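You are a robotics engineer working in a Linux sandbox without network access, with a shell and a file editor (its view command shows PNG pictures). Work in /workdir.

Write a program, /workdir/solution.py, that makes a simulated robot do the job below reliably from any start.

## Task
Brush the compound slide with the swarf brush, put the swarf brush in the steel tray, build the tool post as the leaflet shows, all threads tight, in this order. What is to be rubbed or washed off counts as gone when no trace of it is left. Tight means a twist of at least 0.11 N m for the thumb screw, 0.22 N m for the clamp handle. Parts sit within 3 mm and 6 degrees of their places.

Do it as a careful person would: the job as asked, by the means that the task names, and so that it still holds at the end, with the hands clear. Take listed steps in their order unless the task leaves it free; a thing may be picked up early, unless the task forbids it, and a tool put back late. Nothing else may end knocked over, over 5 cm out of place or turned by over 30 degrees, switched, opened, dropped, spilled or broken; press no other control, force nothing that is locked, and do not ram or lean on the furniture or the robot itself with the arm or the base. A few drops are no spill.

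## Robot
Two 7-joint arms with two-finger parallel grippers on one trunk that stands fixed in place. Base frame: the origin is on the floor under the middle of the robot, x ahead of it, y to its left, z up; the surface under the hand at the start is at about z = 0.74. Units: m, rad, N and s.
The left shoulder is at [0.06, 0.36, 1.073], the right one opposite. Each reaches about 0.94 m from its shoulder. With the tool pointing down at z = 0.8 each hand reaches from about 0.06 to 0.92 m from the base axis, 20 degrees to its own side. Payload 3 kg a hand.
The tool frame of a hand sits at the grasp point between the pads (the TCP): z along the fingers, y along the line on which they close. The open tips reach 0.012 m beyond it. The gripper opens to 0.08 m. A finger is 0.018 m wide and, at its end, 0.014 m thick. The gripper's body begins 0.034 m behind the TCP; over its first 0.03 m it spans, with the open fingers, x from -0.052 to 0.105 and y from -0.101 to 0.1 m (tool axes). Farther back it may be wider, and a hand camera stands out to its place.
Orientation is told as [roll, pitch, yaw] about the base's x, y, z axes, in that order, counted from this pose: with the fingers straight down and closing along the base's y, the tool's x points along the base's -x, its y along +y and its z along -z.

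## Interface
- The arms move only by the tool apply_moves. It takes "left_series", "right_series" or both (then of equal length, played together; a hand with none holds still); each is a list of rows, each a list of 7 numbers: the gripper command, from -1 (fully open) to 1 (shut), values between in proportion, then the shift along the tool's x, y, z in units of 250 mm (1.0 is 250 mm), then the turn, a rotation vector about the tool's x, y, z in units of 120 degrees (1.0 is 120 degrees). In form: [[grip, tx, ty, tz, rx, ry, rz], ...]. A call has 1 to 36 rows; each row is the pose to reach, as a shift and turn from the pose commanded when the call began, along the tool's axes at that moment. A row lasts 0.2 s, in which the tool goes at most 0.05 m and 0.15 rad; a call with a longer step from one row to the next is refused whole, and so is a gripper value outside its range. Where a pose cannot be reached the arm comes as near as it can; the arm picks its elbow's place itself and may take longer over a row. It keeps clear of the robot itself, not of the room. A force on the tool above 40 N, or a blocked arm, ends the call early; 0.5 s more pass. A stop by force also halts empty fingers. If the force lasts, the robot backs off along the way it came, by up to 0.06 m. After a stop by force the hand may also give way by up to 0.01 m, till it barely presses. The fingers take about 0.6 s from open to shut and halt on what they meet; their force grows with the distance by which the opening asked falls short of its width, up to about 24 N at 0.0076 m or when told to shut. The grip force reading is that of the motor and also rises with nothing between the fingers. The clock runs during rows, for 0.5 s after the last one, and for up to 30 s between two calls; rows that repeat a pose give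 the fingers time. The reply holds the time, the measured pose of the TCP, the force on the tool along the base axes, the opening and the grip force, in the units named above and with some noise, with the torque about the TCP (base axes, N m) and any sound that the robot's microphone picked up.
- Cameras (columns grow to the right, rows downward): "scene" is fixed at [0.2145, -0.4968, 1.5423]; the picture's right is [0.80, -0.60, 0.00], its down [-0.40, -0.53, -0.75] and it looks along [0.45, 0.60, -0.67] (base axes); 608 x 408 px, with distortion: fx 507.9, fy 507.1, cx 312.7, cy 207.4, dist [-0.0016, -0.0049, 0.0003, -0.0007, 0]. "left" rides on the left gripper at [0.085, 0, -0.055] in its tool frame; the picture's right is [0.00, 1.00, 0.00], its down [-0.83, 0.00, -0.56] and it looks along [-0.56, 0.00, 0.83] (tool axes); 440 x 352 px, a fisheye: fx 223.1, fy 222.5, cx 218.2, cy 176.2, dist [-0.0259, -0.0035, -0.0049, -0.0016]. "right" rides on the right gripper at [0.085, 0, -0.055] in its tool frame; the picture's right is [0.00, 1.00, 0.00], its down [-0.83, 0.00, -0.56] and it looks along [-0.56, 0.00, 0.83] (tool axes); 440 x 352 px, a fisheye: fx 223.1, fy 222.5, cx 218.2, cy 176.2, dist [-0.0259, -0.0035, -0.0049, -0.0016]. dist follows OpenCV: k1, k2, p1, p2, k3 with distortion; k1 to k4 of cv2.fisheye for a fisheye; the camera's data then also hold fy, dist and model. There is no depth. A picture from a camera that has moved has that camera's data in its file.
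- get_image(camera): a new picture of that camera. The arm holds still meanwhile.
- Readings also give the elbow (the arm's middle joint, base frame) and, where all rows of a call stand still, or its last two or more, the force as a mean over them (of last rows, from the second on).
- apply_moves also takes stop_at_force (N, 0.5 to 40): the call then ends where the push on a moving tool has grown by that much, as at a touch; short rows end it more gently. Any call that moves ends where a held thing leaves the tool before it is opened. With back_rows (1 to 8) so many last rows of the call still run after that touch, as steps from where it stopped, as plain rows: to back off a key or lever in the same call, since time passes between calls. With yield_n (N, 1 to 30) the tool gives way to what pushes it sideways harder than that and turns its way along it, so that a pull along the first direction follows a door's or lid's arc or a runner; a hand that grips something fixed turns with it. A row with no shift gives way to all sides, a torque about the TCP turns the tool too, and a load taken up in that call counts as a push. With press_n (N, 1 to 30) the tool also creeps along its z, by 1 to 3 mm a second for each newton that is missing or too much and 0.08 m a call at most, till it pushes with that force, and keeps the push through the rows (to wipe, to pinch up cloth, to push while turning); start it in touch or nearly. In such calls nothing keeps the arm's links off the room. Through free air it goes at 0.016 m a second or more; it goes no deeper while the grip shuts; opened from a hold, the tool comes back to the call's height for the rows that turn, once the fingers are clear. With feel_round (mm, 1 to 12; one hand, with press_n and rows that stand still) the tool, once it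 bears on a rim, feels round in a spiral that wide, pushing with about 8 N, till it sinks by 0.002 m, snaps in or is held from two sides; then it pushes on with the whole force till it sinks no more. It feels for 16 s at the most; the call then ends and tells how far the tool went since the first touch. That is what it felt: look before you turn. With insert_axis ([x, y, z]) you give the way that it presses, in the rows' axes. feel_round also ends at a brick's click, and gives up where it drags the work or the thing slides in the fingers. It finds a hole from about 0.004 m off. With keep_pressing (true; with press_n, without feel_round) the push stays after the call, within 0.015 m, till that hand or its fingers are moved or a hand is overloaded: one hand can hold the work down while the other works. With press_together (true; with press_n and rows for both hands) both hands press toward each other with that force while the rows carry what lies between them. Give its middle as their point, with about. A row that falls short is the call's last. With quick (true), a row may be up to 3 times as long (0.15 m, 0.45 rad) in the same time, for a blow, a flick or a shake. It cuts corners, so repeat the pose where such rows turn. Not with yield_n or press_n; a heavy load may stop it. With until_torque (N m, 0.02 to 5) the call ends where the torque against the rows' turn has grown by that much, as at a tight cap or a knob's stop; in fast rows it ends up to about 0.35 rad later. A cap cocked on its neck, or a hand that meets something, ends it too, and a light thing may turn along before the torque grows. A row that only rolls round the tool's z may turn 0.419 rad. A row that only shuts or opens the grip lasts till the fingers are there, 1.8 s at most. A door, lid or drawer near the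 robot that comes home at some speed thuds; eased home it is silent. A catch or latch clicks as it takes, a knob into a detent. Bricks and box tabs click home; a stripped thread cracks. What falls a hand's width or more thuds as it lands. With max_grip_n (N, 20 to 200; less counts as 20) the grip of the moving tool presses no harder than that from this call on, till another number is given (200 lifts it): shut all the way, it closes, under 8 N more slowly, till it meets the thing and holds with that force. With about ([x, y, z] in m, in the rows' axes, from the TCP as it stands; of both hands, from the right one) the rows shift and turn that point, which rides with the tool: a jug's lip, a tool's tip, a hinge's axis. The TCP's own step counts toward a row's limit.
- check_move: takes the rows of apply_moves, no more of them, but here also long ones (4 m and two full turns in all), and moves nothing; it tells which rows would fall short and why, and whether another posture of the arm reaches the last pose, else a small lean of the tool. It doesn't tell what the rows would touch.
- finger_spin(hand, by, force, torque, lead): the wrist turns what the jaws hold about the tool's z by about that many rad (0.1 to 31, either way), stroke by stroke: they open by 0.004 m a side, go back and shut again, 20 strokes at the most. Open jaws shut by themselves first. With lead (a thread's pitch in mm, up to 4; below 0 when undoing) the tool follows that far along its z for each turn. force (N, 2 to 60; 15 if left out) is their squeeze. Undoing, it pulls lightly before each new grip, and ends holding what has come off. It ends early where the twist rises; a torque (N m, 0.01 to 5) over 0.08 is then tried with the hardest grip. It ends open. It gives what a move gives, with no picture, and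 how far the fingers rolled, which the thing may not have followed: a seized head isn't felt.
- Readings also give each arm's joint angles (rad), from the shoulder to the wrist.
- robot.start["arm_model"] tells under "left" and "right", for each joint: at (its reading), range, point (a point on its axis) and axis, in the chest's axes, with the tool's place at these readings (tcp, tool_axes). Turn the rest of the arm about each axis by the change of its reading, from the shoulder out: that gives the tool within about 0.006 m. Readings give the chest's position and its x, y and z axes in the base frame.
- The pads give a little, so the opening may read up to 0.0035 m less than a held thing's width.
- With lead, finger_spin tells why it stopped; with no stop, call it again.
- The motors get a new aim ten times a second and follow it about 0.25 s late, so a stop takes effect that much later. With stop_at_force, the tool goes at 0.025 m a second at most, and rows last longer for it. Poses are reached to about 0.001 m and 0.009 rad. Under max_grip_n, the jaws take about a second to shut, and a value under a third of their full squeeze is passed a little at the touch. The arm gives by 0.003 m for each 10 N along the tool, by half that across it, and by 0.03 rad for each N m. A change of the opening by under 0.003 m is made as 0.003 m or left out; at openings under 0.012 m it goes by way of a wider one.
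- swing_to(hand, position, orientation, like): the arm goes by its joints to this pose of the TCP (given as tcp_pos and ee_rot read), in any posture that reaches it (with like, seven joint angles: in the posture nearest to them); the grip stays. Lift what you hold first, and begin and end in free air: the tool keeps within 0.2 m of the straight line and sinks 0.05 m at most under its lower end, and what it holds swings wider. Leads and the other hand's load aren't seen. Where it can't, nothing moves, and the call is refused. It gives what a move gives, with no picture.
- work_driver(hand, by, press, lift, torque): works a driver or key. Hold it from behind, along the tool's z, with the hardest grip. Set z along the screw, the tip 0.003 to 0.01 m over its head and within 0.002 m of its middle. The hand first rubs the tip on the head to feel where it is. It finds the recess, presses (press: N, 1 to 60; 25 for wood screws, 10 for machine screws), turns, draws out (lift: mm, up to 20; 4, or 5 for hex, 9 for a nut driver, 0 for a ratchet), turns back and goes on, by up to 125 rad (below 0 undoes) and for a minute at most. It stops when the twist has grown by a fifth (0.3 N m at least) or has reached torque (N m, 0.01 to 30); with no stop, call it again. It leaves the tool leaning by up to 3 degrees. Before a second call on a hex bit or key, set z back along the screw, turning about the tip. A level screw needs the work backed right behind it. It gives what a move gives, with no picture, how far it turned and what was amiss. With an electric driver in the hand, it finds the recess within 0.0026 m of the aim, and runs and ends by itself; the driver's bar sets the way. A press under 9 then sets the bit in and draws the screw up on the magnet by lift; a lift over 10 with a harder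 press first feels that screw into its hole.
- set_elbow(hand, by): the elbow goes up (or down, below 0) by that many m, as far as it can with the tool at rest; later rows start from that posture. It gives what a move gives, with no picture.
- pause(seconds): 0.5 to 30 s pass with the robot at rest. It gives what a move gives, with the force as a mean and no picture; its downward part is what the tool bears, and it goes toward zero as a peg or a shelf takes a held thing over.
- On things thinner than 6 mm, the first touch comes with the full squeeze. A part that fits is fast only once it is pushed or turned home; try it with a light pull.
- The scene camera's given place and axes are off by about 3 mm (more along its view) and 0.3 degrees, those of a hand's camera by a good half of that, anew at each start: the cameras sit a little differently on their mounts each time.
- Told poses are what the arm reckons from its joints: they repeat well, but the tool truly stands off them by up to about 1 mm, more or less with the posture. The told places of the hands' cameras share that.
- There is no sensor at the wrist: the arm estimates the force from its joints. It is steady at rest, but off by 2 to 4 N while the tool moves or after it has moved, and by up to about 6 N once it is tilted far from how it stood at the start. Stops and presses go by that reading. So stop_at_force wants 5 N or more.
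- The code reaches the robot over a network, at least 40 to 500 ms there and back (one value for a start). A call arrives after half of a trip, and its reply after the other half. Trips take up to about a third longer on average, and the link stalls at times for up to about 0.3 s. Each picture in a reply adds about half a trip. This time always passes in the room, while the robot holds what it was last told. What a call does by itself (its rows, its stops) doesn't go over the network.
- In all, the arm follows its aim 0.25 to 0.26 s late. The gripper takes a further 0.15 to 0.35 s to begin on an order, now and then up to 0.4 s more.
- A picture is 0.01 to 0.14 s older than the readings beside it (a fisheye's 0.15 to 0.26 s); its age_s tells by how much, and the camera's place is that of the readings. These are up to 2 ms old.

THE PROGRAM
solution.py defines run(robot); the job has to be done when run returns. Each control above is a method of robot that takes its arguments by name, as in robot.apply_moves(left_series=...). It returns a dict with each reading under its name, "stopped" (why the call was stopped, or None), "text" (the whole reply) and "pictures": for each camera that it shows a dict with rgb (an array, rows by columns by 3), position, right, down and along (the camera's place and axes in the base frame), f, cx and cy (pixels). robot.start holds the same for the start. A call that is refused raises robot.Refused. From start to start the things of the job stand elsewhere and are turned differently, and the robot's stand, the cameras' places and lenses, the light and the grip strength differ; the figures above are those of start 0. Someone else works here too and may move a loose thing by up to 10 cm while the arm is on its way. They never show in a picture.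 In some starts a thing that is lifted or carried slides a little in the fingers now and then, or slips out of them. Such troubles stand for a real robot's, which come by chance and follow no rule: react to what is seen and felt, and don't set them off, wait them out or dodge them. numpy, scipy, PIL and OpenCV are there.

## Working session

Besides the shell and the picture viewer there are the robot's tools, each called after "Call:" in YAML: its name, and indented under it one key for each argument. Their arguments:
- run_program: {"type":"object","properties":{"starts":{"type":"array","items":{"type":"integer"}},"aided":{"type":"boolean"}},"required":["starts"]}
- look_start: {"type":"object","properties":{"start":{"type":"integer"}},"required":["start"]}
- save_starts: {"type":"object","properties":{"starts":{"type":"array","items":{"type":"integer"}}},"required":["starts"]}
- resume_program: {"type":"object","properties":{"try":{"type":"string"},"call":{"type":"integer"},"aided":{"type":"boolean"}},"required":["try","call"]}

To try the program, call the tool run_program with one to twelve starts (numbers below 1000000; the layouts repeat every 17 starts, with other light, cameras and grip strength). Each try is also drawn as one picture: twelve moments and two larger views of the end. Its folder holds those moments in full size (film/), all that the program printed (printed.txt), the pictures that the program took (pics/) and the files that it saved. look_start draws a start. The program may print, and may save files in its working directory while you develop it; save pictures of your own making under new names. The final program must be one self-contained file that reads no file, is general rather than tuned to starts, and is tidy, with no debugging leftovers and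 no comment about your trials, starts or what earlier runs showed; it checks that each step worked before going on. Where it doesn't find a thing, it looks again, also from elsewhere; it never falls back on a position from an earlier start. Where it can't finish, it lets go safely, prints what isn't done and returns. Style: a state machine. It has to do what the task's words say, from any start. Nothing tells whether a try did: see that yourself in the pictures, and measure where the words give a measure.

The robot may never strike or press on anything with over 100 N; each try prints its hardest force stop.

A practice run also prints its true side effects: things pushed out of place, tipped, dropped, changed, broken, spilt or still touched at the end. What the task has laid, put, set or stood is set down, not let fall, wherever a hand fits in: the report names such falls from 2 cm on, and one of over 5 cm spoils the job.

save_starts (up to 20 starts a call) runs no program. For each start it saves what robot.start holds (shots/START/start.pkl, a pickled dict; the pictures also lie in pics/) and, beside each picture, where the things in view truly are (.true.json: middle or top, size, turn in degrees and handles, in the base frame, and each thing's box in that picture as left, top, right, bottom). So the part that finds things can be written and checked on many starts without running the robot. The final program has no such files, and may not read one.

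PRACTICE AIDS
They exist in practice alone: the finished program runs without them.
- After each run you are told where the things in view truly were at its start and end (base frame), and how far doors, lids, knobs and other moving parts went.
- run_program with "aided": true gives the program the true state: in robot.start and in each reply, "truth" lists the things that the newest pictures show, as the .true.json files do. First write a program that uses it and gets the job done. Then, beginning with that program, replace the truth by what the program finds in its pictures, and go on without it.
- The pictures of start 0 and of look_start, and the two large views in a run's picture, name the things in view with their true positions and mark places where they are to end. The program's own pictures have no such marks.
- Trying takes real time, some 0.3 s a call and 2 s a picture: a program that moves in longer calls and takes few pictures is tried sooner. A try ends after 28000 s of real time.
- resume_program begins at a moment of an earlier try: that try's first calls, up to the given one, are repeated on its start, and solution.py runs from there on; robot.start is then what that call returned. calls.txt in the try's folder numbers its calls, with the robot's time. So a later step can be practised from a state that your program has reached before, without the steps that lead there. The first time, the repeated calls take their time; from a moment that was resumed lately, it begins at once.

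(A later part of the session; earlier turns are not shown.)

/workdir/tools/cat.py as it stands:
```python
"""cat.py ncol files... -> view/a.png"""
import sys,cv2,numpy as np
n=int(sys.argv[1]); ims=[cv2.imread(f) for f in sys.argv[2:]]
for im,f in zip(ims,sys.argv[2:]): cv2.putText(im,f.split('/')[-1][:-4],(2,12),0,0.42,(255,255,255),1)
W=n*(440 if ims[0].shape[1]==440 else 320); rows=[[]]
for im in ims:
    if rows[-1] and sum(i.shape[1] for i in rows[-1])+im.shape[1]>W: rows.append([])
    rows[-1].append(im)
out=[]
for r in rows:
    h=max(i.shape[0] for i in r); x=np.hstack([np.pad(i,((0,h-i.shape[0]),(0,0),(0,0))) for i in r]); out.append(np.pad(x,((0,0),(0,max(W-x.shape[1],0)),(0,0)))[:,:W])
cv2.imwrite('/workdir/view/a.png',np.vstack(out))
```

```bash
cd /workdir && cat src/c*.py src/d*.py
```

```text
# ---------------------------------------------------------------- cameras

# Log brightness, blue over red and green over both, all as against the board: mean and spread.
COLOUR_AXES = np.float32([[1 / 3, -1, -0.5], [1 / 3, 0, 1], [1 / 3, 1, -0.5]])
LOOKS = {
    'board': ((0.0, 0.0, 0.0), (0.2, 0.04, 0.012)),
    'table': ((-0.46, 0.09, -0.07), (0.17, 0.08, 0.014)),
    'fixture': ((-0.55, -0.17, -0.025), (0.4, 0.13, 0.03)),
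    'hand': ((-0.3, 0.3, -0.07), (0.6, 0.2, 0.05)),
    'paper': ((0.25, 0.38, -0.06), (0.3, 0.08, 0.03)),
    'tray': ((-0.5, 0.4, -0.05), (0.3, 0.07, 0.02)),
    'slide': ((-0.05, 0.39, -0.06), (0.4, 0.06, 0.02)),
    'chrome': ((0.0, 0.25, -0.06), (0.4, 0.16, 0.035)),
    'dark': ((-0.9, 0.22, -0.05), (0.45, 0.14, 0.035)),
    'brass': ((-0.55, -0.5, 0.12), (0.5, 0.25, 0.07)),
    'bristle': ((-1.2, 0.15, -0.04), (0.35, 0.12, 0.03)),
    'ferrule': ((-0.55, -0.11, 0.04), (0.25, 0.12, 0.03)),
    'green': ((-0.6, 0.4, 0.36), (0.3, 0.14, 0.14)),
    'red': ((-0.55, -0.5, -0.38), (0.35, 0.2, 0.1)),
    'blue': ((-0.45, 0.95, -0.16), (0.35, 0.25, 0.04)),
    'tip': ((-0.35, -0.05, 0.02), (0.45, 0.25, 0.07)),
}


def likelihood(colours, means, spreads):
    """Log likelihood of the colours under a long-tailed law, and their squared misfit."""
    misfit = ((colours - means) / spreads) ** 2 @ np.ones(3, np.float32)
    return -np.log(spreads) @ np.ones(3, np.float32) - 3.5 * np.log1p(misfit / 4), misfit


class Lens:
    """A hand's fisheye camera, and how it truly sits on its mount."""

    def __init__(self, picture):
        self.focus = np.array([picture['f'], picture['fy']])
        self.centre = np.array([picture['cx'], picture['cy']])
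        self.bend = np.r_[np.array(picture['dist'])[::-1], 1]
        self.pose = np.eye(4)
        height, width = picture['rgb'].shape[:2]
        flat = (np.dstack(np.meshgrid(np.arange(width), np.arange(height))) - self.centre) / self.focus
        angles = np.linspace(0, 1.25, 200)
        off = np.interp(norm(flat)[..., None], angles * np.polyval(self.bend, angles ** 2), angles)
        self.rays = np.dstack([unit(flat) * np.sin(off), np.cos(off)])
        self.usable = off[..., 0] < 0.98

    def project(self, points):
        aside = norm(points[..., :2])[..., None] + 1e-9
        off = np.minimum(np.arctan2(aside, points[..., 2:]), 1.3)
        return points[..., :2] * (off * np.polyval(self.bend, off * off) / aside) * self.focus + self.centre


def sample(image, pixels, outside=0.0):
    """The image's values at pixel places of any shape, interpolated."""
    flat = np.ascontiguousarray(pixels, np.float32).reshape(-1, 2)
    padded = np.zeros((len(flat) // 1024 + 1, 1024, 2), np.float32)
    padded.reshape(-1, 2)[:len(flat)] = flat
    values = cv2.remap(image, padded, None, cv2.INTER_LINEAR, borderValue=(outside,) * 3)
    return values.reshape(-1, *image.shape[2:])[:len(flat)].reshape(pixels.shape[:-1] + image.shape[2:])


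class View:
    """One picture of a hand's camera; hand is the gripper as it stood, which hides part of the room."""

    def __init__(self, picture, lens, hand):
        self.lens, self.hand = lens, hand
        self.told = shift(*np.array(picture['position']) * 1000)
        self.told[:3, :3] = Rotation.from_matrix(np.array([picture[k] for k in ('right', 'down', 'along')]).T).as_matrix()
        self.rgb = cv2.GaussianBlur(picture['rgb'].astype(np.float32), (0, 0), 0.6)
        self.colours = None

    @property
    def pose(self):
        return self.told @ self.lens.pose

    @property
    def eye(self):
        return self.pose[:3, 3]

    def project(self, points):
        pose = self.pose
        return self.lens.project((points - pose[:3, 3]) @ pose[:3, :3])

    def gradients(self, points):
        """How the pixel of each point moves with its x, y and z: shape (..., 3, 2)."""
        return (self.project(points[..., None, :] + 0.1 * np.eye(3)) - self.project(points)[..., None, :]) / 0.1

    def shows(self, points, things):
        """Which points lie in the picture with none of the things in front of them."""
        shown = sample(self.lens.usable.astype(np.float32), self.project(points)) > 0.99
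        if not shown.any():
            return shown
        reach = norm(self.eye - points)
        ways = (self.eye - points) / reach[:, None]
        for shape in (shape for thing in [self.hand, *things] for shape in thing.shapes()):
            toward = shape.pose[:3, 3] - self.eye
            close = shown & (toward @ toward - (ways @ toward) ** 2 < shape.half @ shape.half)
            if close.any():
                near, far = shape.span(points[close], ways[close])
                shown[close] = ~((near < far) & (far > 0) & (near < reach[close] - 20))
        return shown

    def expect(self, things):
        """Take note of what the known things should look like here, so that anything else stands out.

        The first call also finds the colour of the light, from where the board should be bare.
        """
        self.depth = np.where(self.lens.usable, 1e4, 0).astype(np.float32)
        looks = np.full(self.depth.shape, len(LOOKS))
        eye, rays = self.eye, self.lens.rays @ self.pose[:3, :3].T
        for shape in (shape for thing in [self.hand, *things] for shape in thing.shapes()):
            toward = shape.pose[:3, 3] - eye
            beside = toward @ toward - shape.half @ shape.half
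            close = np.nonzero(rays @ toward > (np.sqrt(beside) if beside > 0 else -np.inf))
            near, far = shape.span(eye, rays[close])
            hit = (near < far) & (near > 0) & (near < self.depth[close])
            close = close[0][hit], close[1][hit]
            self.depth[close], looks[close] = near[hit], list(LOOKS).index(shape.look)
        where = {look: looks == i for i, look in enumerate(LOOKS)}
        means, spreads = np.array([*LOOKS.values(), LOOKS['hand']], np.float32)[looks].transpose(2, 0, 1, 3)
        if self.colours is None:
            choices = (where['board'] & (self.depth < 450), where['board'] | where['table'], self.lens.usable)
            reference = next(pixels for pixels in choices if pixels.sum() > 3000)
            colours = np.log(self.rgb + 10) @ COLOUR_AXES
            self.colours = colours - np.median((colours - means)[reference], 0)
        off = self.colours - means
        for look, tighter in (('board', (0.8, 0.9, 0.9)), ('table', (0.8, 0.55, 0.9))):
            plain = (where[look] & (norm(off / spreads) < 3.5)).astype(np.float32)
            local = cv2.blur(off * plain[..., None], (25, 25)) / (cv2.blur(plain, (25, 25))[..., None] + 0.03)
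            means[where[look]] += local[where[look]]
            spreads[where[look]] *= np.float32(tighter)
        self.expected, misfit = likelihood(self.colours, means, spreads)
        even = (ndimage.maximum_filter(looks, 4) == ndimage.minimum_filter(looks, 4)) & (looks < len(LOOKS))
        self.telling = np.float32(np.where(even, 1, 0.4) * ~where['paper'])
        self.on_table = where['table']
        shade, odd = np.clip((means - self.colours)[..., 0] / 0.3 - 0.4, -1, 0.5), np.clip(misfit / 5 - 1, -1, 1)
        mirror = np.maximum(np.maximum(shade, 0.3 * odd), np.where(self.on_table, 0, -0.3))
        self.evidences = {look: np.float32(value * self.telling)
                          for look, value in (('shade', shade), ('odd', odd), ('mirror', mirror))}

    def evidence(self, look):
        """Per pixel, from -1 to 1: does it show this look rather than what was expected?"""
        if look not in self.evidences:
            likely, misfit = likelihood(self.colours, *np.float32(LOOKS[look]))
            value = np.clip(np.minimum((likely - self.expected) / 2.5, 1.3 - misfit / 7), -1, 1)
            if look in ('dark', 'chrome'):
                value[self.on_table] = np.maximum(value, 0.3 * self.evidences['odd'])[self.on_table]
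            self.evidences[look] = np.float32(value * self.telling)
        return self.evidences[look]


# ---------------------------------------------------------------- fitting models to pictures

@dataclass
class Edges:
    """Points of a thing's outline in one view, with the picture's edges found across each."""
    points: np.ndarray
    slopes: np.ndarray
    offsets: np.ndarray
    strengths: np.ndarray

    def match(self, moved, width):
        """For an outline moved by so many pixels: where the edges near it lie, and how sure that is."""
        weights = self.strengths * np.exp(-0.5 * ((self.offsets - moved[:, None]) / width) ** 2)
        total = weights.sum(1) + 1e-9
        return (weights * self.offsets).sum(1) / total, total / (total + 0.5)


def find_edges(view, thing, things, reach):
    points, tangents, first, second = thing.outline(view.eye).transpose(1, 0, 2)
    facing = np.array([dot(normal, view.eye - points) > 0 for normal in (first, second)])
    outward = unit(first + second)
    keep = facing.any(0)
    keep[keep] = view.shows((points + 0.4 * outward)[keep], things)
    points, tangents, outward = points[keep], tangents[keep], outward[keep]
    gradients = view.gradients(points)
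    along = np.einsum('ni,nij->nj', tangents, gradients)
    across = unit(along[:, ::-1] * (1, -1))
    across *= np.where(np.einsum('ni,nij,nj->n', outward, gradients, across) < 0, -1, 1)[:, None]
    steps = np.arange(-reach - 1.0, reach + 1.1, 0.5)
    lines = view.project(points)[:, None] + steps[:, None] * across[:, None]
    profile = sum(sample(view.rgb, lines + side * unit(along)[:, None]) for side in (-0.8, 0.8))
    level = profile.mean((1, 2))[:, None] + 100
    rise = norm(profile[:, 2:] - profile[:, :-2]) / level
    before, peak, after = rise[:, :-2], rise[:, 1:-1], rise[:, 2:]
    offsets = steps[2:-2] + 0.25 * np.clip((after - before) / np.maximum(2 * peak - before - after, 1e-6), -1, 1)
    strengths = (peak > before) * (peak >= after) * peak ** 2 / (peak ** 2 + 0.08 ** 2)
    strengths *= np.minimum(norm(along) / 0.5, 1)[:, None]
    return Edges(points, np.einsum('nij,nj->ni', gradients, across), offsets, strengths)


FREE = np.array([8, 8, 8, 0.3, 0.3, 0.3])
LEVEL = np.array([8, 8, 0.05, 0.001, 0.001, 0.3])
MOUNT = np.array([1.5, 1.5, 1.5, 0.005, 0.005, 0.005])


def pivoting(thing, pivot, spreads):
    """The slack of a thing that shifts along and turns about the axes of the pivot by about so much."""
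    axes = pivot[:3, :3]
    steps = np.block([[axes, np.cross(axes.T, thing.place - pivot[:3, 3]).T], [0 * axes, axes]]) * spreads
    return steps @ steps.T


def fit(slack, views, others, reaches=(5, 3, 2)):
    """Move things and lenses until outlines lie on the pictures' edges.

    slack gives for each how far it is likely off: three shifts and three turns, or a 6 x 6 covariance.
    Returns the share of the outlines that has found an edge.
    """
    movers = list(slack)
    slots = {mover: slice(6 * i, 6 * i + 6) for i, mover in enumerate(movers)}
    anchors = {mover: mover.pose if isinstance(mover, Thing) else np.eye(4) for mover in movers}
    things = [mover for mover in movers if isinstance(mover, Thing)]
    scene = things + [thing for thing in others if thing not in slack]
    stiffness = np.zeros((6 * len(movers),) * 2)
    for mover, spread in slack.items():
        stiffness[slots[mover], slots[mover]] = inv(np.diag(spread ** 2) if spread.ndim == 1 else spread)
    for reach in reaches:
        found, blocks = [], []
        for view, thing in itertools.product(views, things):
            edges = find_edges(view, thing, scene, reach)
            rows = np.zeros((len(edges.points), len(stiffness)))
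            rows[:, slots[thing]] = np.c_[edges.slopes, np.cross(edges.points - thing.place, edges.slopes)]
            if view.lens in slack:
                axes, turning = view.told[:3, :3], np.cross(edges.points - view.eye, edges.slopes)
                rows[:, slots[view.lens]] = -np.c_[edges.slopes @ axes, turning @ axes]
            found.append(edges)
            blocks.append(rows)
        edges = Edges(*(np.concatenate([getattr(e, name) for e in found]) for name in Edges.__annotations__))
        rows, step = np.concatenate(blocks), np.zeros(len(stiffness))
        if not len(rows):
            return 0.0
        strayed = np.concatenate([step_between(anchors[mover], mover.pose) for mover in movers])
        for width in np.geomspace(0.6 * reach, max(0.2 * reach, 0.6), 10):
            targets, sureness = edges.match(rows @ step, width)
            weighted = rows.T * sureness / 4
            step = np.linalg.solve(weighted @ rows + stiffness, weighted @ targets - stiffness @ strayed)
        for mover in movers:
            mover.pose = nudged(mover.pose, step[slots[mover]])
    return 1.5 * edges.match(rows @ step, 0.7)[1].mean()
```

```bash
cd /workdir && cat tools/dev.py tools/pp.sh tools/x_inject.py tools/redo.py; cat src/e*.py
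```

```text
import sys,glob,pickle,json,time,os
exec(''.join(open(f).read() for f in sorted(glob.glob('/workdir/src/[a-y]_*.py'))))
np.set_printoptions(precision=2,suppress=True,linewidth=170)
def grid(ims,n):
    ims=list(ims); h=max(i.shape[0] for i in ims); w=max(i.shape[1] for i in ims)
    ims=[np.pad(i,((0,h-i.shape[0]),(0,w-i.shape[1]),(0,0))) for i in ims]
    while len(ims)%n: ims.append(ims[0]*0)
    return np.vstack([np.hstack(ims[i:i+n]) for i in range(0,len(ims),n)])
def save(im,name='a'): cv2.imwrite(f'/workdir/view/{name}.png',np.ascontiguousarray(np.clip(im,0,255).astype(np.uint8)[:,:,::-1]))
CAM=np.eye(4); CAM[:3,3]=85,0,-55; _a=np.radians(34.2); CAM[:3,:3]=np.array([[0,1,0],[-np.cos(_a),0,-np.sin(_a)],[-np.sin(_a),0,np.cos(_a)]]).T
def mkview(p,lens,opening=80):
    v=View(p,lens,None); v.hand=Thing(hand_kind(opening),v.told@inv(CAM)); v.raw=p['rgb']; return v
def loadpic(f):
    p=json.load(open(f.replace('.png','.json'))); p['rgb']=cv2.imread(f)[:,:,::-1].copy(); return p
def survey(L):
    yc,d=pickle.load(open(f'/workdir/data/L{L}.pkl','rb'))
    lenses={s:Lens(p) for s,p,t in d[:2]}
    truth={}
    for s,p,t in d:
        for x in (t['things'] if isinstance(t,dict) else t):
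            if 'centre' in x: truth[(x['name'],tuple(np.round(x['centre'],2)))]=x
    return yc*1000,lenses,[mkview(p,lenses[s]) for s,p,t in d],list(truth.values())
def overlay(v,things,scene=None,centre=None,half=40,scale=4,edges=False):
    scene=things if scene is None else scene
    if centre is None: x0,y0,w,h=0,0,440,352
    else:
        c=v.project(np.array(centre,float)); x0,y0=int(c[0])-half,int(c[1])-half; w=h=2*half
    M=np.array([[scale,0,-x0*scale+scale/2-.5],[0,scale,-y0*scale+scale/2-.5]],float)
    im=cv2.warpAffine(getattr(v,'raw',v.rgb).astype(np.uint8),M,(int(w*scale),int(h*scale)),flags=cv2.INTER_CUBIC)
    for t in things:
        if t is v.hand:
            P=np.concatenate([s.creases(2)[:,0] for s in t.shapes()])
        else: P=find_edges(v,t,scene,2).points
        for u in v.project(P)@M[:,:2].T+M[:,2]: cv2.circle(im,(int(u[0]*8),int(u[1]*8)),8 if scale>2 else 4,(0,255,255),-1,cv2.LINE_AA,3)
    return im
from scipy.spatial import cKDTree
def shapefit(build,p,cases,reach=3,sigma=1.5,pose_slack=None):
    """one GN step on the dict of params p; cases = [(thing, views, scene)]; poses are marginalised"""
    names=list(p); K=build(p); Ks=[build({**p,n:p[n]+1e-3}) for n in names]
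    H=np.eye(len(names))/sigma**2; b=np.zeros(len(names))
    for thing,views,scene in cases:
        thing.kind=K; A=[];E=[]
        for v in views:
            e=find_edges(v,thing,scene,reach)
            if not len(e.points): continue
            o=thing.outline(v.eye)[:,0]; idx=cKDTree(o).query(e.points)[1]; J=[]
            for k in Ks:
                o2=Thing(k,thing.pose).outline(v.eye)[:,0]
                J.append(np.sum((o2-o)[idx]*e.slopes,1)/1e-3 if len(o2)==len(o) else np.zeros(len(idx)))
            J=np.array(J).T; J[np.abs(J)>20]=0
            A.append(np.c_[J,e.slopes,np.cross(e.points-thing.place,e.slopes)]); E.append(e)
        if not A: continue
        A=np.concatenate(A); e=Edges(*(np.concatenate([getattr(x,n) for x in E]) for n in Edges.__annotations__))
        t,s=e.match(np.zeros(len(A)),reach*0.45); W=A.T*s/4; h=W@A; g=W@t; n=len(names)
        h[n:,n:]+=np.diag(1/(LEVEL if pose_slack is None else pose_slack)**2); S=h[:n,n:]@inv(h[n:,n:]); H+=h[:n,:n]-S@h[n:,:n]; b+=g[:n]-S@g[n:]
    d=np.linalg.solve(H,b); return {n:p[n]+x for n,x in zip(names,d)},np.sqrt(np.diag(inv(H)))
def show(p): print({k:round(float(v),1) for k,v in p.items()})
def staged(L):
    yc,lenses,views,truth=survey(L)
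    slide=Thing(SLIDE,shift(770,yc+20,781)@turn('z',90) if L!=6 else shift(834,yc+17,781)@turn('z',35))
    oth=[Thing(TRAY,shift(745,yc+322,755)),Thing(BRUSH,shift(660,yc+155,768)@turn('z',-90)),Thing(BLUE_TOOL,shift(780,yc+232,768)),Thing(RED_TOOL,shift(785,yc-200,768)@turn('z',180)),Thing(WASHER,shift(660,yc-258,764))]
    if L not in(7,11,13,15): oth.append(Thing(HANDLE,shift(767,yc-275,773)))
    board=Thing(BOARD,shift(745,yc,755))
    fit({board:LEVEL,slide:LEVEL,**{l:MOUNT*1.5 for l in lenses.values()}},views,oth,(8,5,3,2))
    return yc,lenses,views,truth,board,slide,oth
NAMES={'steel tray':'tray','blue turning tool':'blue tool','red turning tool':'red tool'}
MID={'thumb screw':(0,0,-15),'compound slide':(-60,0,22.3),'tray':(0,0,9),'swarf brush':(-30,0,0),'blue tool':(3,0,0),'red tool':(3,0,0),'clamp handle':(33,0,9)}
def compare(t,truth):
    c=point_in(t.pose,MID.get(t.kind.name,(0,0,0))); best=None
    for x in truth:
        if NAMES.get(x['name'],x['name'])==t.kind.name and 'centre' in x:
            e=c-np.array(x['centre'])*1000
            if best is None or norm(e)<norm(best[0]): best=(e,angle_between(t.pose[:3,2],UP)-x['tilt'],x)
    return best

def overview(L):
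    s=pickle.load(open(f'/workdir/shots/{L}/start.pkl','rb'))
    vs=[mkview(s['pictures'][k],Lens(s['pictures'][k])) for k in('left','right')]
    pose,c=best_rectangle(vs,(1,1,-2),block((-140,140),(-360,285),(-15,0),'board'),spread_over(range(600,900,14),range(-350,350,14),755,range(-16,17,4)))
    board=Thing(BOARD,pose); o=fit({board:LEVEL,**{v.lens:MOUNT for v in vs}},vs,[],(10,6,3))
    pose,c2=best_rectangle(vs,(0,0,1),LEAFLET.shapes[0],board.pose@spread_over(range(150,300,12),range(-300,300,12),-15,range(-20,21,4)))
    lf=Thing(LEAFLET,pose); o2=fit({lf:LEVEL*2},vs,[board],(10,6,3))
    return board,lf
KINDS={k.name:k for k in (TABLE,LEAFLET,BOARD,TRAY,SLIDE,BRUSH,PIN,SLEEVE,TURRET,RED_TOOL,BLUE_TOOL,SCREW,WASHER,COLLAR,HANDLE)}
def loaded(L):
    yc,lenses,views,truth=survey(L); ths,lp=pickle.load(open('/workdir/data/found.pkl','rb'))[L]
    for k in lp: lenses[k].pose=lp[k]
    return views,truth,[Thing(KINDS[n],p) for n,p in ths]
def near(views,c,n): 
    vs=[v for v in views if v.shows(np.array([c]),[])[0]]
    return sorted(vs,key=lambda v:norm(v.eye-c))[:n]
def label(im,t):
    im=np.ascontiguousarray(im); cv2.putText(im,str(t),(2,14),0,0.45,(255,255,255),1); return im
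def trace(*a): 
    if TRACE: print(*[np.round(x,2) if isinstance(x,(np.ndarray,float)) else x for x in a])
TRACE=True
class FakeRobot:
    def __init__(s,L): s.start=pickle.load(open(f'/workdir/shots/{L}/start.pkl','rb'))
def bench_of(L):
    views,truth,sc=loaded(L); b=Bench(sc[0],sc[2]); b.things=sc[3:]; r=FakeRobot(L)
    return b,[Arm(r,'left'),Arm(r,'right')]
def offered(*a): pass
def seen(*a): pass
def swarfed(*a): pass
def notes(t): return t
import builtins; builtins._G=globals()
_SHARED = {f'k{k.name}': k for k in globals().copy().values() if isinstance(k, Kind)} | {f's{i}': s for i, s in enumerate(SEATS)}
def state(run,n):
    u=pickle.Unpickler(open(f'/workdir/runs/{run}/state{n:04d}.pkl','rb')); u.persistent_load=lambda n: None if n=='robot' else _SHARED[n]
    job=Job.__new__(Job); d,name=u.load(); job.__dict__.update(d); return job
def pics(run,job,a,b):
    out=[]; f=open(f'/workdir/runs/{run}/views.pkl','rb')
    while f.peek(1):
        m=pickle.load(f)
        if a<=m['n']<=b:
            v=View.__new__(View); v.lens=job.arms[m['side']=='right'].lens; v.hand=Thing(hand_kind(m['opening']),m['hand']); v.told=m['told']; v.rgb=cv2.imdecode(m['rgb'],1).astype(np.float32); v.n=m['n']; v.colours=None; v.m=m; out.append(v)
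    return out
#!/bin/bash
# pp.sh run ncol n1 n2 ...
r=$1; c=$2; shift 2; f=""; for n in "$@"; do f="$f $(ls /workdir/runs/$r/pics/$(printf %03d $n)_*.png)"; done; python3 /workdir/tools/cat.py $c $f
def _ty(t):
    import re
    m = re.search(r'yaw \S+/(\S+)', _true(t)); return float(m[1]) if m and m[1] != 'None' else np.nan
_Y0 = {}
def _wrap(name):
    old = getattr(Job, name)
    def new(self):
        seat = self.step.seat; nxt = old(self)
        if seat.twist and _D['truth']:
            s, t = self.bench.fitted[seat], self.bench.the(seat.carrier); i = SEATS.index(seat) - 5; rel = _ty(s) - _ty(t)
            if name == 'fit': _Y0[i] = rel + 360 * self.turned[seat]
            trace('REL', i, name, 'past', (_Y0.get(i, np.nan) - rel + 180) % 360 - 180, 'carrier', _ty(t))
        return nxt
    setattr(Job, name, new)
for _n in ('fit', 'screw_in', 'tighten', 'run_down', 'clamp'): _wrap(_n)
_all_steps = all_steps
def all_steps():
    steps = _all_steps()
    steps.remove(next(s for s in steps if s.state is State.ALIGN and s.seat.kind is TURRET))
    return steps
_align, _misfit = Job.align, misfit
def _forced(self):
    global misfit
    last = [s for s in self.steps if s.state is State.ALIGN and s.seat.kind is RED_TOOL][-1]
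    if self.step is last and not last.rounds: misfit = lambda *a: max(_misfit(*a), 0.9)
    try: return _align(self)
    finally: misfit = _misfit
Job.align = _forced
# one made-up setback in most steps
_I = dict(job=None, step=None, mode=None, left=0, done=set(), on=False)
_enter = enter
def enter(job, state):
    _enter(job, state); _I['on'] = False; _I['mode'] = None
    step = job.step
    if step is None or step.state is not state or step in _I['done'] or state in (State.ALIGN, State.INSPECT): return
    if step.seat in SEATS[7:9] or step.seat is SEATS[4]: return
    offset = min(_STARTS, key=lambda s: abs(_STARTS[s] - job.robot.start['left_tcp_pos'][0]))
    modes = ('anchor', 'sits', 'reach', 'late') if state is State.FIT else ('anchor', 'late', 'anchor', 'reach') if step.seat is None else ('anchor', 'sits', 'reach', 'grip')
    _I['mode'] = modes[(job.steps.index(step) + offset) % 4]; _I['done'].add(step)
    _I['left'] = 3 if _I['mode'] == 'grip' or state is State.RUN_DOWN or state is State.BRUSH and _I['mode'] == 'anchor' else 1
def _due(mode):
    if _I['mode'] == mode and not _I['on']:
        _I['left'] -= 1; _I['on'] = _I['left'] == 0
        if _I['on']: trace('INJECT', mode)
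    return _I['mode'] == mode and _I['on']
_confirm, _sits, _reach, _lower, _grip = confirm, Job.sits, Worker.reach, Worker.lower, Worker.grip_anew
def confirm(bench, thing, views):
    return _confirm(bench, thing, views) and not ((thing.kind in (SLIDE, TRAY) or thing in bench.fitted.values()) and _due('anchor'))
Job.sits = lambda self, views: _sits(self, views) and not _due('sits')
def _reach2(self, *a):
    _reach(self, *a)
    if _due('reach'): raise Setback('injected reach')
def _lower2(self, arm, drop, insist):
    if drop.run and _due('late'): raise Setback('injected late')
    r = _lower(self, arm, drop, insist)
    if _due('late'): raise Setback('injected late')
    return r
def _grip2(*a, **k):
    _grip(*a, **k)
    if _due('grip'): raise Setback('injected grip')
Worker.reach, Worker.lower, Worker.grip_anew = _reach2, _lower2, staticmethod(_grip2)
_STARTS = {0: 0.4919, 1: 0.5951, 2: 0.5657, 3: 0.5044}
"""rebuild the first survey from the pics of a final-build run"""
exec(open('/workdir/tools/dev.py').read())
def files(run): return sorted(glob.glob(f'/workdir/runs/{run}/pics/*_[lr]*.png'),key=lambda f:int(os.path.basename(f).split('_')[0]))
def views_of(run,arms,a,b,opening=80):
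    out=[]
    for f in files(run):
        n=int(os.path.basename(f).split('_')[0])
        if a<=n<=b:
            arm=arms['right' in os.path.basename(f)]
            v=mkview(loadpic(f),arm.lens,opening); v.hand.pose=v.told@inv(arm.mount)@arm.offset; v.n=n; out.append(v); "bench" in globals() and v.expect(bench.scene())
    return out
def first(run):
    r=FakeRobot(int(run.split('start')[1])); arms=[Arm(r,'left'),Arm(r,'right')]
    bench=find_bench([arm.view(r.start['pictures'][arm.side]) for arm in arms])
    views=views_of(run,arms,1,200)[:12]
    calibrate(bench,views,arms); find_things(bench,views,arms)
    for arm in arms: arm.offset=shift(*arm.pads)
    return bench,arms,views
def listing(bench):
    for t in bench.things: print(t.kind.name,t.place.round(1),'tilt',angle_between(t.pose[:3,2],UP).round(),t.pose[:3,2].round(2))


# ---------------------------------------------------------------- the gripper, in its tool frame

WIDE_OPEN = 80.0
BACK_OFF = 28
PAD_MIDDLE, PAD_HALF = np.array([0, 2.9]), np.array([8.5, 8.5])
PADS = Kind('pads', [block((-8.6, 8.6), (40.3 * side, 49.4 * side), (-6.2, 9.4), 'hand') for side in (-1, 1)], 2)
HOUSING = [block((-20.5, 20.5), (-101, 101), (-107, -34), 'hand'), block((-52, -20), (-15, 15), (-78, -45), 'hand')]
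CAMERA = block((-13, 13), (-15, 15), (-28, 0), 'hand').moved(shift(85, 0, -55) @ turn('y', -34))
BODY = Kind('hand', HOUSING + [
    CAMERA, CAMERA.moved(shift(z=-BACK_OFF)), post((-125, -109), 90, 'hand'),
    block((-30, 30), (-12, 12), (-10, 0), 'hand').moved(shift(52, 0, -77) @ turn('y', -19))], 11)
BODY_POINTS = np.vstack([BODY.skin[0][BODY.skin[1][:, 2] > -1], BODY.creases[BODY.creases[:, 2:, 2].max(1) > 0.5, 0]])


def hand_kind(opening):
    """What a hand's own camera sees of it."""
    shapes, inner = list(HOUSING), opening / 2
    for side in (-1, 1):
        slant = block((-9, 9), (-6, 6), (-15, 15), 'hand').moved(shift(0, side * (inner + 14), -14) @ turn('x', 35 * side))
        shapes += [block((-9, 9), (side * inner, side * (inner + 14)), (-9, 12.2), 'hand'), slant,
                   block((-10, 10), (side * (inner + 10), side * (inner + 27)), (-34, -24), 'hand')]
    return Kind('hand', shapes)


def finger_points(shut, opened):
    """Points round the room that the fingers need to come in along z and to go between two openings."""
    inner, outer = shut / 2 + 1, opened / 2 + 14
    profile = [(y, 12.2) for y in np.linspace(inner, outer, 5)] + [(inner, z) for z in (4, -4, -12, -23)]
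    profile += [(outer + wider, z) for wider, z in ((0, 6), (0, -1), (4, -8), (9, -15), (13, -23), (13, -30))]
    points = [(x, y, z) for x in (-9, -3, 3, 9) for y, z in profile]
    points += itertools.product((-9, 9), (inner + 5, inner + 10), (6, 0, -6, -13, -21))
    return np.vstack([points, np.multiply(points, (1, -1, 1))])
```

```bash
cd /workdir && cat src/a*.py src/g*.py
```

```text
"""Brush the compound slide, put the brush in the tray and build the four-way tool post.

Lengths are in mm and angles in degrees, except where they pass to or from the robot.
A pose is a 4 x 4 matrix; most helpers also take stacks of poses.
"""
import itertools
from collections import Counter
from contextlib import suppress
from dataclasses import dataclass, replace
from enum import Enum
from functools import cache, cached_property

import cv2
import numpy as np
from scipy import ndimage
from scipy.spatial.transform import Rotation

inv = np.linalg.inv
UP = np.array([0.0, 0.0, 1.0])


class Setback(Exception):
    """A step did not work out; looking again and trying anew may help."""


# ---------------------------------------------------------------- geometry

def shift(x=0.0, y=0.0, z=0.0):
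    pose = np.eye(4)
    pose[:3, 3] = x, y, z
    return pose


def spin(vector):
    """The pose that turns by a rotation vector in radians."""
    pose = np.eye(4)
    pose[:3, :3] = Rotation.from_rotvec(vector).as_matrix()
    return pose


def turn(axis, degrees):
    return spin(np.eye(3)['xyz'.index(axis)] * np.radians(degrees))


def apply(pose, points):
    return np.asarray(points, float) @ np.swapaxes(pose[..., :3, :3], -1, -2) + pose[..., None, :3, 3]


def point_in(pose, point):
    return pose[..., :3, :3] @ np.asarray(point, float) + pose[..., :3, 3]


def nudged(pose, step):
    """The pose shifted by step[:3] and turned about its own origin by step[3:] (radians)."""
    result = spin(step[3:]) @ pose
    result[:3, 3] = pose[:3, 3] + step[:3]
    return result


def step_between(start, end):
    return np.r_[end[:3, 3] - start[:3, 3], Rotation.from_matrix(end[:3, :3] @ start[:3, :3].T).as_rotvec()]


def twirled(pose, point, degrees):
    """The pose turned about the vertical through a point."""
    return shift(*point) @ turn('z', degrees) @ shift(*-point) @ pose


def dot(first, second):
    return np.einsum('...i,...i', first, second)


def norm(vectors):
    return np.sqrt(dot(vectors, vectors))


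def unit(vectors):
    return vectors / (norm(vectors)[..., None] + 1e-12)


def angle_between(first, second):
    return np.degrees(np.arccos(np.clip(dot(unit(first), unit(second)), -1, 1)))


def heading(pose):
    return np.degrees(np.arctan2(pose[..., 1, 0], pose[..., 0, 0]))


def ticks(half, spacing):
    """Evenly spread middles of the pieces of [-half, half]."""
    count = max(1, round(2 * half / spacing))
    return (np.arange(count) + 0.5) * 2 * half / count - half


def circle(radius, spacing):
    angles = ticks(np.pi, min(spacing / radius, 0.55))
    return np.stack([np.cos(angles), np.sin(angles), 0 * angles], 1)


# ---------------------------------------------------------------- shapes

@dataclass
class Shape:
    """A block, a rod along its z or a ball, with round holes (x, y, radius) through its z faces."""
    form: str
    pose: np.ndarray
    half: np.ndarray
    look: str
    holes: tuple = ()

    def moved(self, pose):
        return Shape(self.form, pose @ self.pose, self.half, self.look, self.holes)

    def corners(self):
        return apply(self.pose, np.array(list(itertools.product((-1, 1), repeat=3))) * self.half)

    def creases(self, spacing):
        """Rows of point, tangent and the two face normals along the sharp edges."""
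        rows, axes = [], np.eye(3)
        if self.form == 'block':
            for i, a, b in itertools.product(range(3), (-1, 1), (-1, 1)):
                first, second = a * axes[i - 1], b * axes[i - 2]
                rows += [((first + second) * self.half + t * axes[i], axes[i], first, second)
                         for t in ticks(self.half[i], spacing)]
        for face in (UP, -UP):
            if self.form == 'rod':
                rows += [((out + face) * self.half, np.cross(UP, out), out, face)
                         for out in circle(self.half[0], spacing)]
            for x, y, radius in self.holes:
                rows += [((x, y, 0) + out * radius + face * self.half, np.cross(UP, out), face, face)
                         for out in circle(radius, spacing)]
        return self._placed(np.reshape(rows, (-1, 4, 3)))

    def limbs(self, eye, spacing):
        """Rows like those of creases where a round surface turns away from the eye."""
        eye, radius = point_in(inv(self.pose), eye), self.half[0]
        toward = eye * (1, 1, self.form == 'ball')
        if self.form == 'block' or norm(toward) <= radius:
            return np.zeros((0, 4, 3))
        cosine, toward = radius / norm(toward), unit(toward)
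        side = unit(np.cross(toward + (1e-6, 0, 0), UP))
        if self.form == 'rod':
            outs = cosine * toward + np.sqrt(1 - cosine ** 2) * np.array([side, -side])
            rows = [(out * radius + t * UP, UP, out + toward, out - toward)
                    for out in outs for t in ticks(self.half[2], spacing)]
        else:
            ring = circle(radius, spacing) @ [side, np.cross(toward, side), toward]
            rows = [(out * radius, np.cross(toward, out), out + toward, out - toward)
                    for out in cosine * toward + np.sqrt(1 - cosine ** 2) * ring]
        return self._placed(np.array(rows))

    def skin(self, spacing):
        """Rows of point and normal all over the surface; a normal is as long as its patch is large."""
        rows, axes, (radius, _, height) = [], np.eye(3), self.half
        if self.form == 'ball':
            rings = [(np.sqrt(1 - z * z), z) for z in ticks(1, spacing / radius)]
            outs = [out * wide + z * UP for wide, z in rings for out in circle(radius, spacing)]
            rows = [(out * radius, out * 4 * np.pi * radius ** 2 / len(outs)) for out in outs]
        elif self.form == 'rod':
            spots = list(itertools.product(circle(radius, spacing), ticks(height, spacing)))
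            rows = [(out * radius + z * UP, out * 4 * np.pi * radius * height / len(spots)) for out, z in spots]
        for i in {'block': (0, 1, 2), 'rod': (2,), 'ball': ()}[self.form]:
            spots = list(itertools.product(ticks(self.half[i - 2], spacing), ticks(self.half[i - 1], spacing)))
            area = 4 * self.half[i - 1] * self.half[i - 2] / len(spots)
            for (u, v), sign in itertools.product(spots, (-1, 1)):
                if self.form == 'block' or np.hypot(u, v) < radius:
                    rows.append((u * axes[i - 2] + v * axes[i - 1] + sign * axes[i] * self.half, sign * area * axes[i]))
        return self._placed(np.reshape(rows, (-1, 2, 3)))

    def looks_at(self, points):
        """The look of points on the surface: the mouth of a hole is just a shade."""
        local, looks = apply(inv(self.pose), points), np.full(len(points), self.look, object)
        for x, y, radius in self.holes:
            looks[np.hypot(local[:, 0] - x, local[:, 1] - y) < radius] = 'shade'
        return looks.astype(str)

    def _placed(self, rows):
        rows = rows @ self.pose[:3, :3].T
        rows[:, 0] += self.pose[:3, 3]
        return rows

    def span(self, origins, directions):
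        """How far along each ray the shape begins and ends; it is missed where the end comes first."""
        start = (origins - self.pose[:3, 3]) @ self.pose[:3, :3]
        way = directions @ self.pose[:3, :3] + 1e-9
        near, far = -np.inf, np.inf
        for i in {'block': (0, 1, 2), 'rod': (2,), 'ball': ()}[self.form]:
            middle, width = -start[..., i] / way[..., i], np.abs(self.half[i] / way[..., i])
            near, far = np.maximum(near, middle - width), np.minimum(far, middle + width)
        if self.form != 'block':
            curved = np.array([1.0, 1.0, self.form == 'ball'])
            a, b, c = (way * way) @ curved, (way * start) @ curved, (start * start) @ curved - self.half[0] ** 2
            square = b * b - a * c
            width = np.where(square > 0, np.sqrt(np.abs(square)), -np.inf)
            near, far = np.maximum(near, (-b - width) / a), np.minimum(far, (-b + width) / a)
        return near, far

    def distance(self, points):
        """Distance from the surface, below zero inside."""
        local = np.abs((points - self.pose[:3, 3]) @ self.pose[:3, :3])
        if self.form == 'ball':
            return norm(local) - self.half[0]
        beyond = local - self.half
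        if self.form == 'rod':
            beyond = np.stack([np.hypot(local[..., 0], local[..., 1]) - self.half[0], beyond[..., 2]], -1)
        return norm(np.maximum(beyond, 0)) + np.minimum(beyond.max(-1), 0)


def block(xs, ys, zs, look, holes=()):
    limits = np.array([xs, ys, zs], float)
    middle = limits.mean(1)
    holes = tuple((x - middle[0], y - middle[1], radius) for x, y, radius in holes)
    return Shape('block', shift(*middle), np.abs(limits[:, 1] - middle), look, holes)


def rod(start, end, radius, look, bore=0.0):
    start, end = np.array(start, float), np.array(end, float)
    pose = shift(*(start + end) / 2)
    pose[:3, :3] = Rotation.align_vectors([end - start], [UP])[0].as_matrix()
    return Shape('rod', pose, np.array([radius, radius, norm(end - start) / 2]), look, ((0, 0, bore),) if bore else ())


def post(zs, radius, look, bore=0.0, at=(0, 0)):
    return rod((*at, zs[0]), (*at, zs[1]), radius, look, bore)


def flanks(outline, zs, look):
    """Blocks along both sides of an outline, which is given as pairs of x and half the width."""
    shapes = []
    for ((x0, y0), (x1, y1)), side in itertools.product(zip(outline, outline[1:]), (-1, 1)):
        along = shift(x0, side * y0) @ turn('z', side * np.degrees(np.arctan2(y1 - y0, x1 - x0)))
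        shapes.append(block((0, np.hypot(x1 - x0, y1 - y0)), (0, -side * 1.4 * min(y0, y1)), zs, look).moved(along))
    return shapes


def ball(middle, radius, look):
    return Shape('ball', shift(*middle), np.full(3, float(radius)), look)


# ---------------------------------------------------------------- the arms

TOUCH = 6.5


def pose_of(position, axes):
    pose = shift(*np.array(position) * 1000)
    pose[:3, :3] = Rotation.from_matrix(np.transpose(axes)).as_matrix()
    return pose


class Chain:
    """An arm's joints, to tell beforehand what it reaches and where its wrist will be."""

    def __init__(self, model, chest):
        self.at, (self.low, self.high) = np.array(model['at']), np.array(model['range']).T
        self.points = apply(chest, np.array(model['point']) * 1000)
        self.axes = unit(np.array(model['axis'])) @ chest[:3, :3].T
        self.tool = chest @ pose_of(model['tcp'], model['tool_axes'])

    def forward(self, joints):
        """For each row of joint angles: the tool's pose, and the points and axes of the joints."""
        turned, moved, points, axes = np.tile(np.eye(3), (len(joints), 1, 1)), 0, [], []
        for point, axis, angle in zip(self.points, self.axes, (joints - self.at).T[:, :, None, None]):
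            points.append(turned @ point + moved)
            axes.append(turned @ axis)
            cross = np.cross(np.eye(3), axis)
            turned = turned @ (np.eye(3) + np.sin(angle) * cross + (1 - np.cos(angle)) * (cross @ cross))
            moved = points[-1] - turned @ point
        poses = np.tile(np.eye(4), (len(joints), 1, 1))
        poses[:, :3, :3], poses[:, :3, 3] = turned, moved
        return poses @ self.tool, np.stack(points, 1), np.stack(axes, 1)

    def solve(self, poses):
        """Joint angles with the elbow up for each pose, and their strain: 0 at ease, infinite out of reach."""
        def bearing(vectors):
            return np.arctan2(vectors[..., 1], vectors[..., 0])

        joints = np.tile(self.at * (1, 0, 0, 0, 0, 0, 1) + (0, 0.8, 0, 1.3, 0, 1.0, 0), (len(poses), 1))
        swing = bearing(poses[:, :3, 3] - self.points[0]) - bearing(self.tool[:3, 3] - self.points[0])
        roll = bearing(poses[:, :2, 0] + poses[:, 1::-1, 1] * (-1, 1)) - bearing(self.tool[:3, 0])
        joints[:, 0] += swing * self.axes[0, 2]
        joints[:, 6] += (roll - swing) * self.axes[6, 2]
        for elbow_play in [0] * 6 + [0.4] * 8:
            reached, points, axes = self.forward(joints)
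            turning = np.cross(reached[:, :3, :3], poses[:, :3, :3], axis=1).sum(2) / 2
            error, play = np.c_[(poses - reached)[:, :3, 3] / 300, turning], np.array([1, 1, elbow_play, 1, 1, 1, 1])
            slopes = np.dstack([np.cross(axes, reached[:, None, :3, 3] - points) / 300, axes]) * play[:, None]
            stiffness = slopes @ np.swapaxes(slopes, 1, 2) + 3e-4 * np.eye(7)
            step = np.linalg.solve(stiffness, slopes @ error[..., None])[..., 0] * play
            joints += step / np.maximum(np.abs(step).max(1, keepdims=True) / 0.5, 1)
            joints[:, 3] = np.maximum(joints[:, 3], 0.58)
        middle = (self.low[6] + self.high[6]) / 2
        joints[:, 6] = (joints[:, 6] - middle + np.pi) % (2 * np.pi) + middle - np.pi
        room = np.minimum(joints - self.low, self.high - joints).min(1)
        strain = np.maximum(0.6 - room, 0) * 1.5 + np.maximum(0.95 - joints[:, 3], 0) * 5
        return joints, np.where((norm(error) < 0.002) & (room > 0.15), strain, np.inf)

    def wrist_points(self, joints):
        """Points round the underside of the wrist and the forearm."""
        _, points, axes = self.forward(joints)
        elbow, wrist, flange = points[:, 3], points[:, 4], points[:, 6]
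        behind = flange + axes[:, 6] * dot(wrist - flange, axes[:, 6])[:, None]
        middles = np.stack([behind, wrist, 0.75 * wrist + 0.25 * elbow, (wrist + elbow) / 2], 1)
        shell = np.vstack([-UP] + [circle(1, 0.55) * np.sin(slope) - UP * np.cos(slope) for slope in (0.6, 1.1)])
        return (middles[:, :, None] + 62 * shell).reshape(len(joints), -1, 3)


def between(start, end, stride):
    """Poses after start up to end, at most a stride and a slight turn apart."""
    step = step_between(start, end)
    count = int(max(norm(step[:3]) / stride, norm(step[3:]) / 0.12)) + 1
    return [nudged(start, step * (i + 1) / count) for i in range(count)]


class Arm:
    """One arm with its readings, its camera and the thing that it holds."""

    def __init__(self, robot, side):
        self.robot, self.side, start = robot, side, robot.start
        self.chain = Chain(start['arm_model'][side], pose_of(start['chest position'], start['chest axes']))
        self.lens = Lens(start['pictures'][side])
        self.offset, self.pads = np.eye(4), np.zeros(3)
        self.load = self.grasped = self.hold = self.width = self.square = self.aim = None
        self.read(start)
        self.asked = min(self.opening, WIDE_OPEN)
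        self.mount = inv(self.told) @ self.view(start['pictures'][side]).told

    def read(self, reply):
        position, angles, self.joints, self.force, opening = (
            np.array(reply[f'{self.side}_{name}']) for name in ('tcp_pos', 'ee_rot', 'joint angles', 'force', 'opening'))
        self.told = pose_of(position, (Rotation.from_euler('xyz', angles).as_matrix() * (-1, 1, -1)).T)
        self.opening, self.stopped, self.text = float(opening) * 1000, reply['stopped'], reply['text']
        if self.aim is None or self.stopped or 'is now the measured' in self.text or 'out of reach' in self.text:
            self.aim = self.told
        if self.load:
            self.load.pose = self.pose @ self.hold

    @property
    def pose(self):
        """Where the fingers truly are."""
        return self.told @ self.offset

    def view(self, picture=None):
        picture = picture or self.robot.get_image(camera=self.side)['pictures'][self.side]
        return View(picture, self.lens, Thing(hand_kind(self.opening), self.pose))

    def play(self, poses, openings=(), **options):
        """Go through the poses and any openings, one to a row; tell whether nothing stopped the arm.

        Rows count from the commanded pose, which is reckoned along and drawn toward the readings in free moves.
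        """
        poses, openings = list(poses), iter(openings)
        while poses:
            rows, start = [], self.aim
            while poses and len(rows) < 36:
                step = step_between(np.eye(4), inv(start) @ poses[0] @ inv(self.offset))
                if rows and norm(step[3:]) > 2.9:
                    break
                self.asked = next(openings, self.asked)
                rows.append([1 - 2 * self.asked / WIDE_OPEN, *step[:3] / 250, *step[3:] / np.radians(120)])
                self.aim = poses.pop(0) @ inv(self.offset)
            try:
                self.read(self.robot.apply_moves(**{f'{self.side}_series': np.array(rows).tolist()}, **options))
            except self.robot.Refused as refusal:
                self.aim = start
                raise Setback(f'a move was refused: {refusal}') from refusal
            if self.stopped or poses and 'out of reach' in self.text:
                return False
        if not options:
            lag = step_between(self.aim, self.told)
            trace('   lag', lag) if norm(lag[:3]) > 2.5 else None
            self.aim = nudged(self.aim, lag * np.repeat([1 - 1.2 / max(norm(lag[:3]), 1.7), 0.3], 3))
        return True

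    def short_of(self, pose):
        return norm((self.pose - pose)[:3, 3])

    def follow(self, poses, slack=4, openings=()):
        """Go through the poses, and make sure of ending within the slack of the last."""
        free = self.play(poses, openings)
        if free and slack < self.short_of(poses[-1]) < 20:
            free = self.play(self.path(poses[-1:]))
        if not free or self.short_of(poses[-1]) > slack:
            raise Setback(f'the {self.side} arm was held up: {self.stopped or "it fell short"}')

    def path(self, corners, stride=35):
        """The poses that go straight from corner to corner and come to rest."""
        poses = [self.pose]
        for corner in corners:
            poses += between(poses[-1], corner, stride) + [corner]
        return poses[1:] + poses[-1:]

    def move(self, *corners, stride=35, slack=4):
        self.follow(self.path(corners, stride), slack)

    def feel(self, goal, stride, force=TOUCH):
        """Go slowly toward the goal, but stop at a touch; tell whether there was none."""
        return self.play(self.path([goal], stride), stop_at_force=force)

    def rest(self, rows=3, **options):
        self.play([self.aim @ self.offset] * rows, **options)

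    def set_opening(self, opening):
        self.asked = float(np.clip(opening, 0, WIDE_OPEN))
        self.rest(2)

    def holds(self, width):
        """Whether the shut fingers stand as they do on a thing of this width, which dents the pads a little."""
        return width - 3.5 < self.opening < width + 0.3

    def points(self):
        """Points all round the hand and its load, in the tool frame."""
        points = [BODY_POINTS, finger_points(min(self.opening, self.asked), max(self.opening, self.asked))]
        if self.load:
            points.append(apply(self.hold, self.load.kind.skin[0][thinned(len(self.load.kind.skin[0]), 200)]))
        return np.vstack(points)

    def clear_heights(self, poses, terrain, margin=12):
        """The height for each pose from which on hand and load pass over everything by more than the margin."""
        points = apply(poses, self.points())
        return poses[..., 2, 3] + (terrain.height(points, margin) - points[..., 2]).max(-1) + margin + 2

    def raised(self, pose, terrain, least=0):
        """The pose raised by the least given, and further if it takes that to be clear of everything."""
        return shift(z=max(self.clear_heights(pose, terrain) - pose[2, 3], least)) @ pose

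    def vantage(self, points, terrain):
        """A pose, tilted as the hand is now, from which its camera sees the points well past fingers and load."""
        middle, eye = points.mean(0), self.mount[:3, 3]
        aim = point_in(self.pose @ self.mount, 150 * UP)
        places = spread_over(range(-120, 121, 20), range(-120, 121, 20), 0, range(-90, 91, 45))
        poses = shift(*middle) @ places @ shift(*-aim) @ self.pose
        poses[:, 2, 3] = np.maximum(poses[:, 2, 3], self.clear_heights(poses, terrain))
        rays = apply(inv(poses), points) - eye
        pixels = self.lens.project(rays @ self.mount[:3, :3])
        shown = sample(self.lens.usable.astype(np.float32), pixels + 0.1 * (pixels - self.lens.centre)) > 0.99
        for shape in hand_kind(self.opening).shapes + Thing(self.load.kind, self.hold).shapes():
            near, far = replace(shape, half=shape.half + 4).span(eye, unit(rays))
            shown &= (near > far) | (far < 0)
        back = point_in(poses, eye)[:, None] - points
        for way in (10, 20, 30, 45, 60):
            passing = points + way * unit(back)
            shown &= terrain.height(passing) < passing[..., 2]
        merit = shown.mean(1) ** 6 * (150 / norm(rays) * np.sqrt(np.clip(unit(back)[..., 2], 0, 0.8))).mean(1)
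        return poses[np.argmax(merit - 0.1 * self.chain.solve(poses)[1])]

    def mind_elbow(self, terrain):
        """Bring the elbow back up, high above the bench, if it has wandered far aside."""
        pose = shift(z=70) @ self.raised(self.pose, terrain)
        told = pose @ inv(self.offset)
        (joints,), (strain,) = self.chain.solve(told[None])
        if abs(joints[2] - self.joints[2]) < 0.6 or np.isinf(strain):
            return
        self.move(pose, slack=40)
        angles = Rotation.from_matrix(told[:3, :3] * (-1, 1, -1)).as_euler('xyz')
        trace('elbow', self.joints, joints)
        with suppress(self.robot.Refused):
            self.read(self.robot.swing_to(hand=self.side, position=(told[:3, 3] / 1000).tolist(),
                                          orientation=angles.tolist(), like=joints.tolist()))
            self.aim = self.told
            trace('swung', self.joints, self.short_of(pose))

    def travel(self, goal, terrain, slack=4):
        """Up, over and down to the goal, climbing no sooner than need be and turning the way that the joints allow."""
        self.mind_elbow(terrain)
        (joints,), _ = self.chain.solve(goal[None])
        shares = np.linspace(0, 1, 61)[:, None]
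        path = self.chain.forward(self.joints + shares * (joints - self.joints))[0]
        path[:, :3, 3] = self.pose[:3, 3] + shares * (goal - self.pose)[:3, 3]
        path[0], path[-1] = self.pose, goal
        needed, gone = self.clear_heights(path, terrain), norm((path - self.pose)[:, :2, 3])
        climb = np.minimum((needed - np.maximum(gone - 25, 0)).max() + gone, needed.max())
        path[:, 2, 3] = np.maximum(path[:, 2, 3], climb)
        steps = np.array([step_between(*pair) for pair in zip(path, path[1:])])
        stride = 22 if self.load else 40
        rows = np.r_[0, np.maximum(norm(steps[:, :3]) / stride, norm(steps[:, 3:]) / 0.13).cumsum()]
        marks = np.interp(np.linspace(0, rows[-1], int(rows[-1]) + 2)[1:], rows, np.arange(61)).clip(0, 59.999)
        over = [nudged(path[int(mark)], steps[int(mark)] * (mark % 1)) for mark in marks]
        up, down = between(self.pose, path[0], 25), between(path[-1], goal, 30)
        self.follow(up + up[-1:] + over + over[-1:] + down + [goal] * 2, slack)
```

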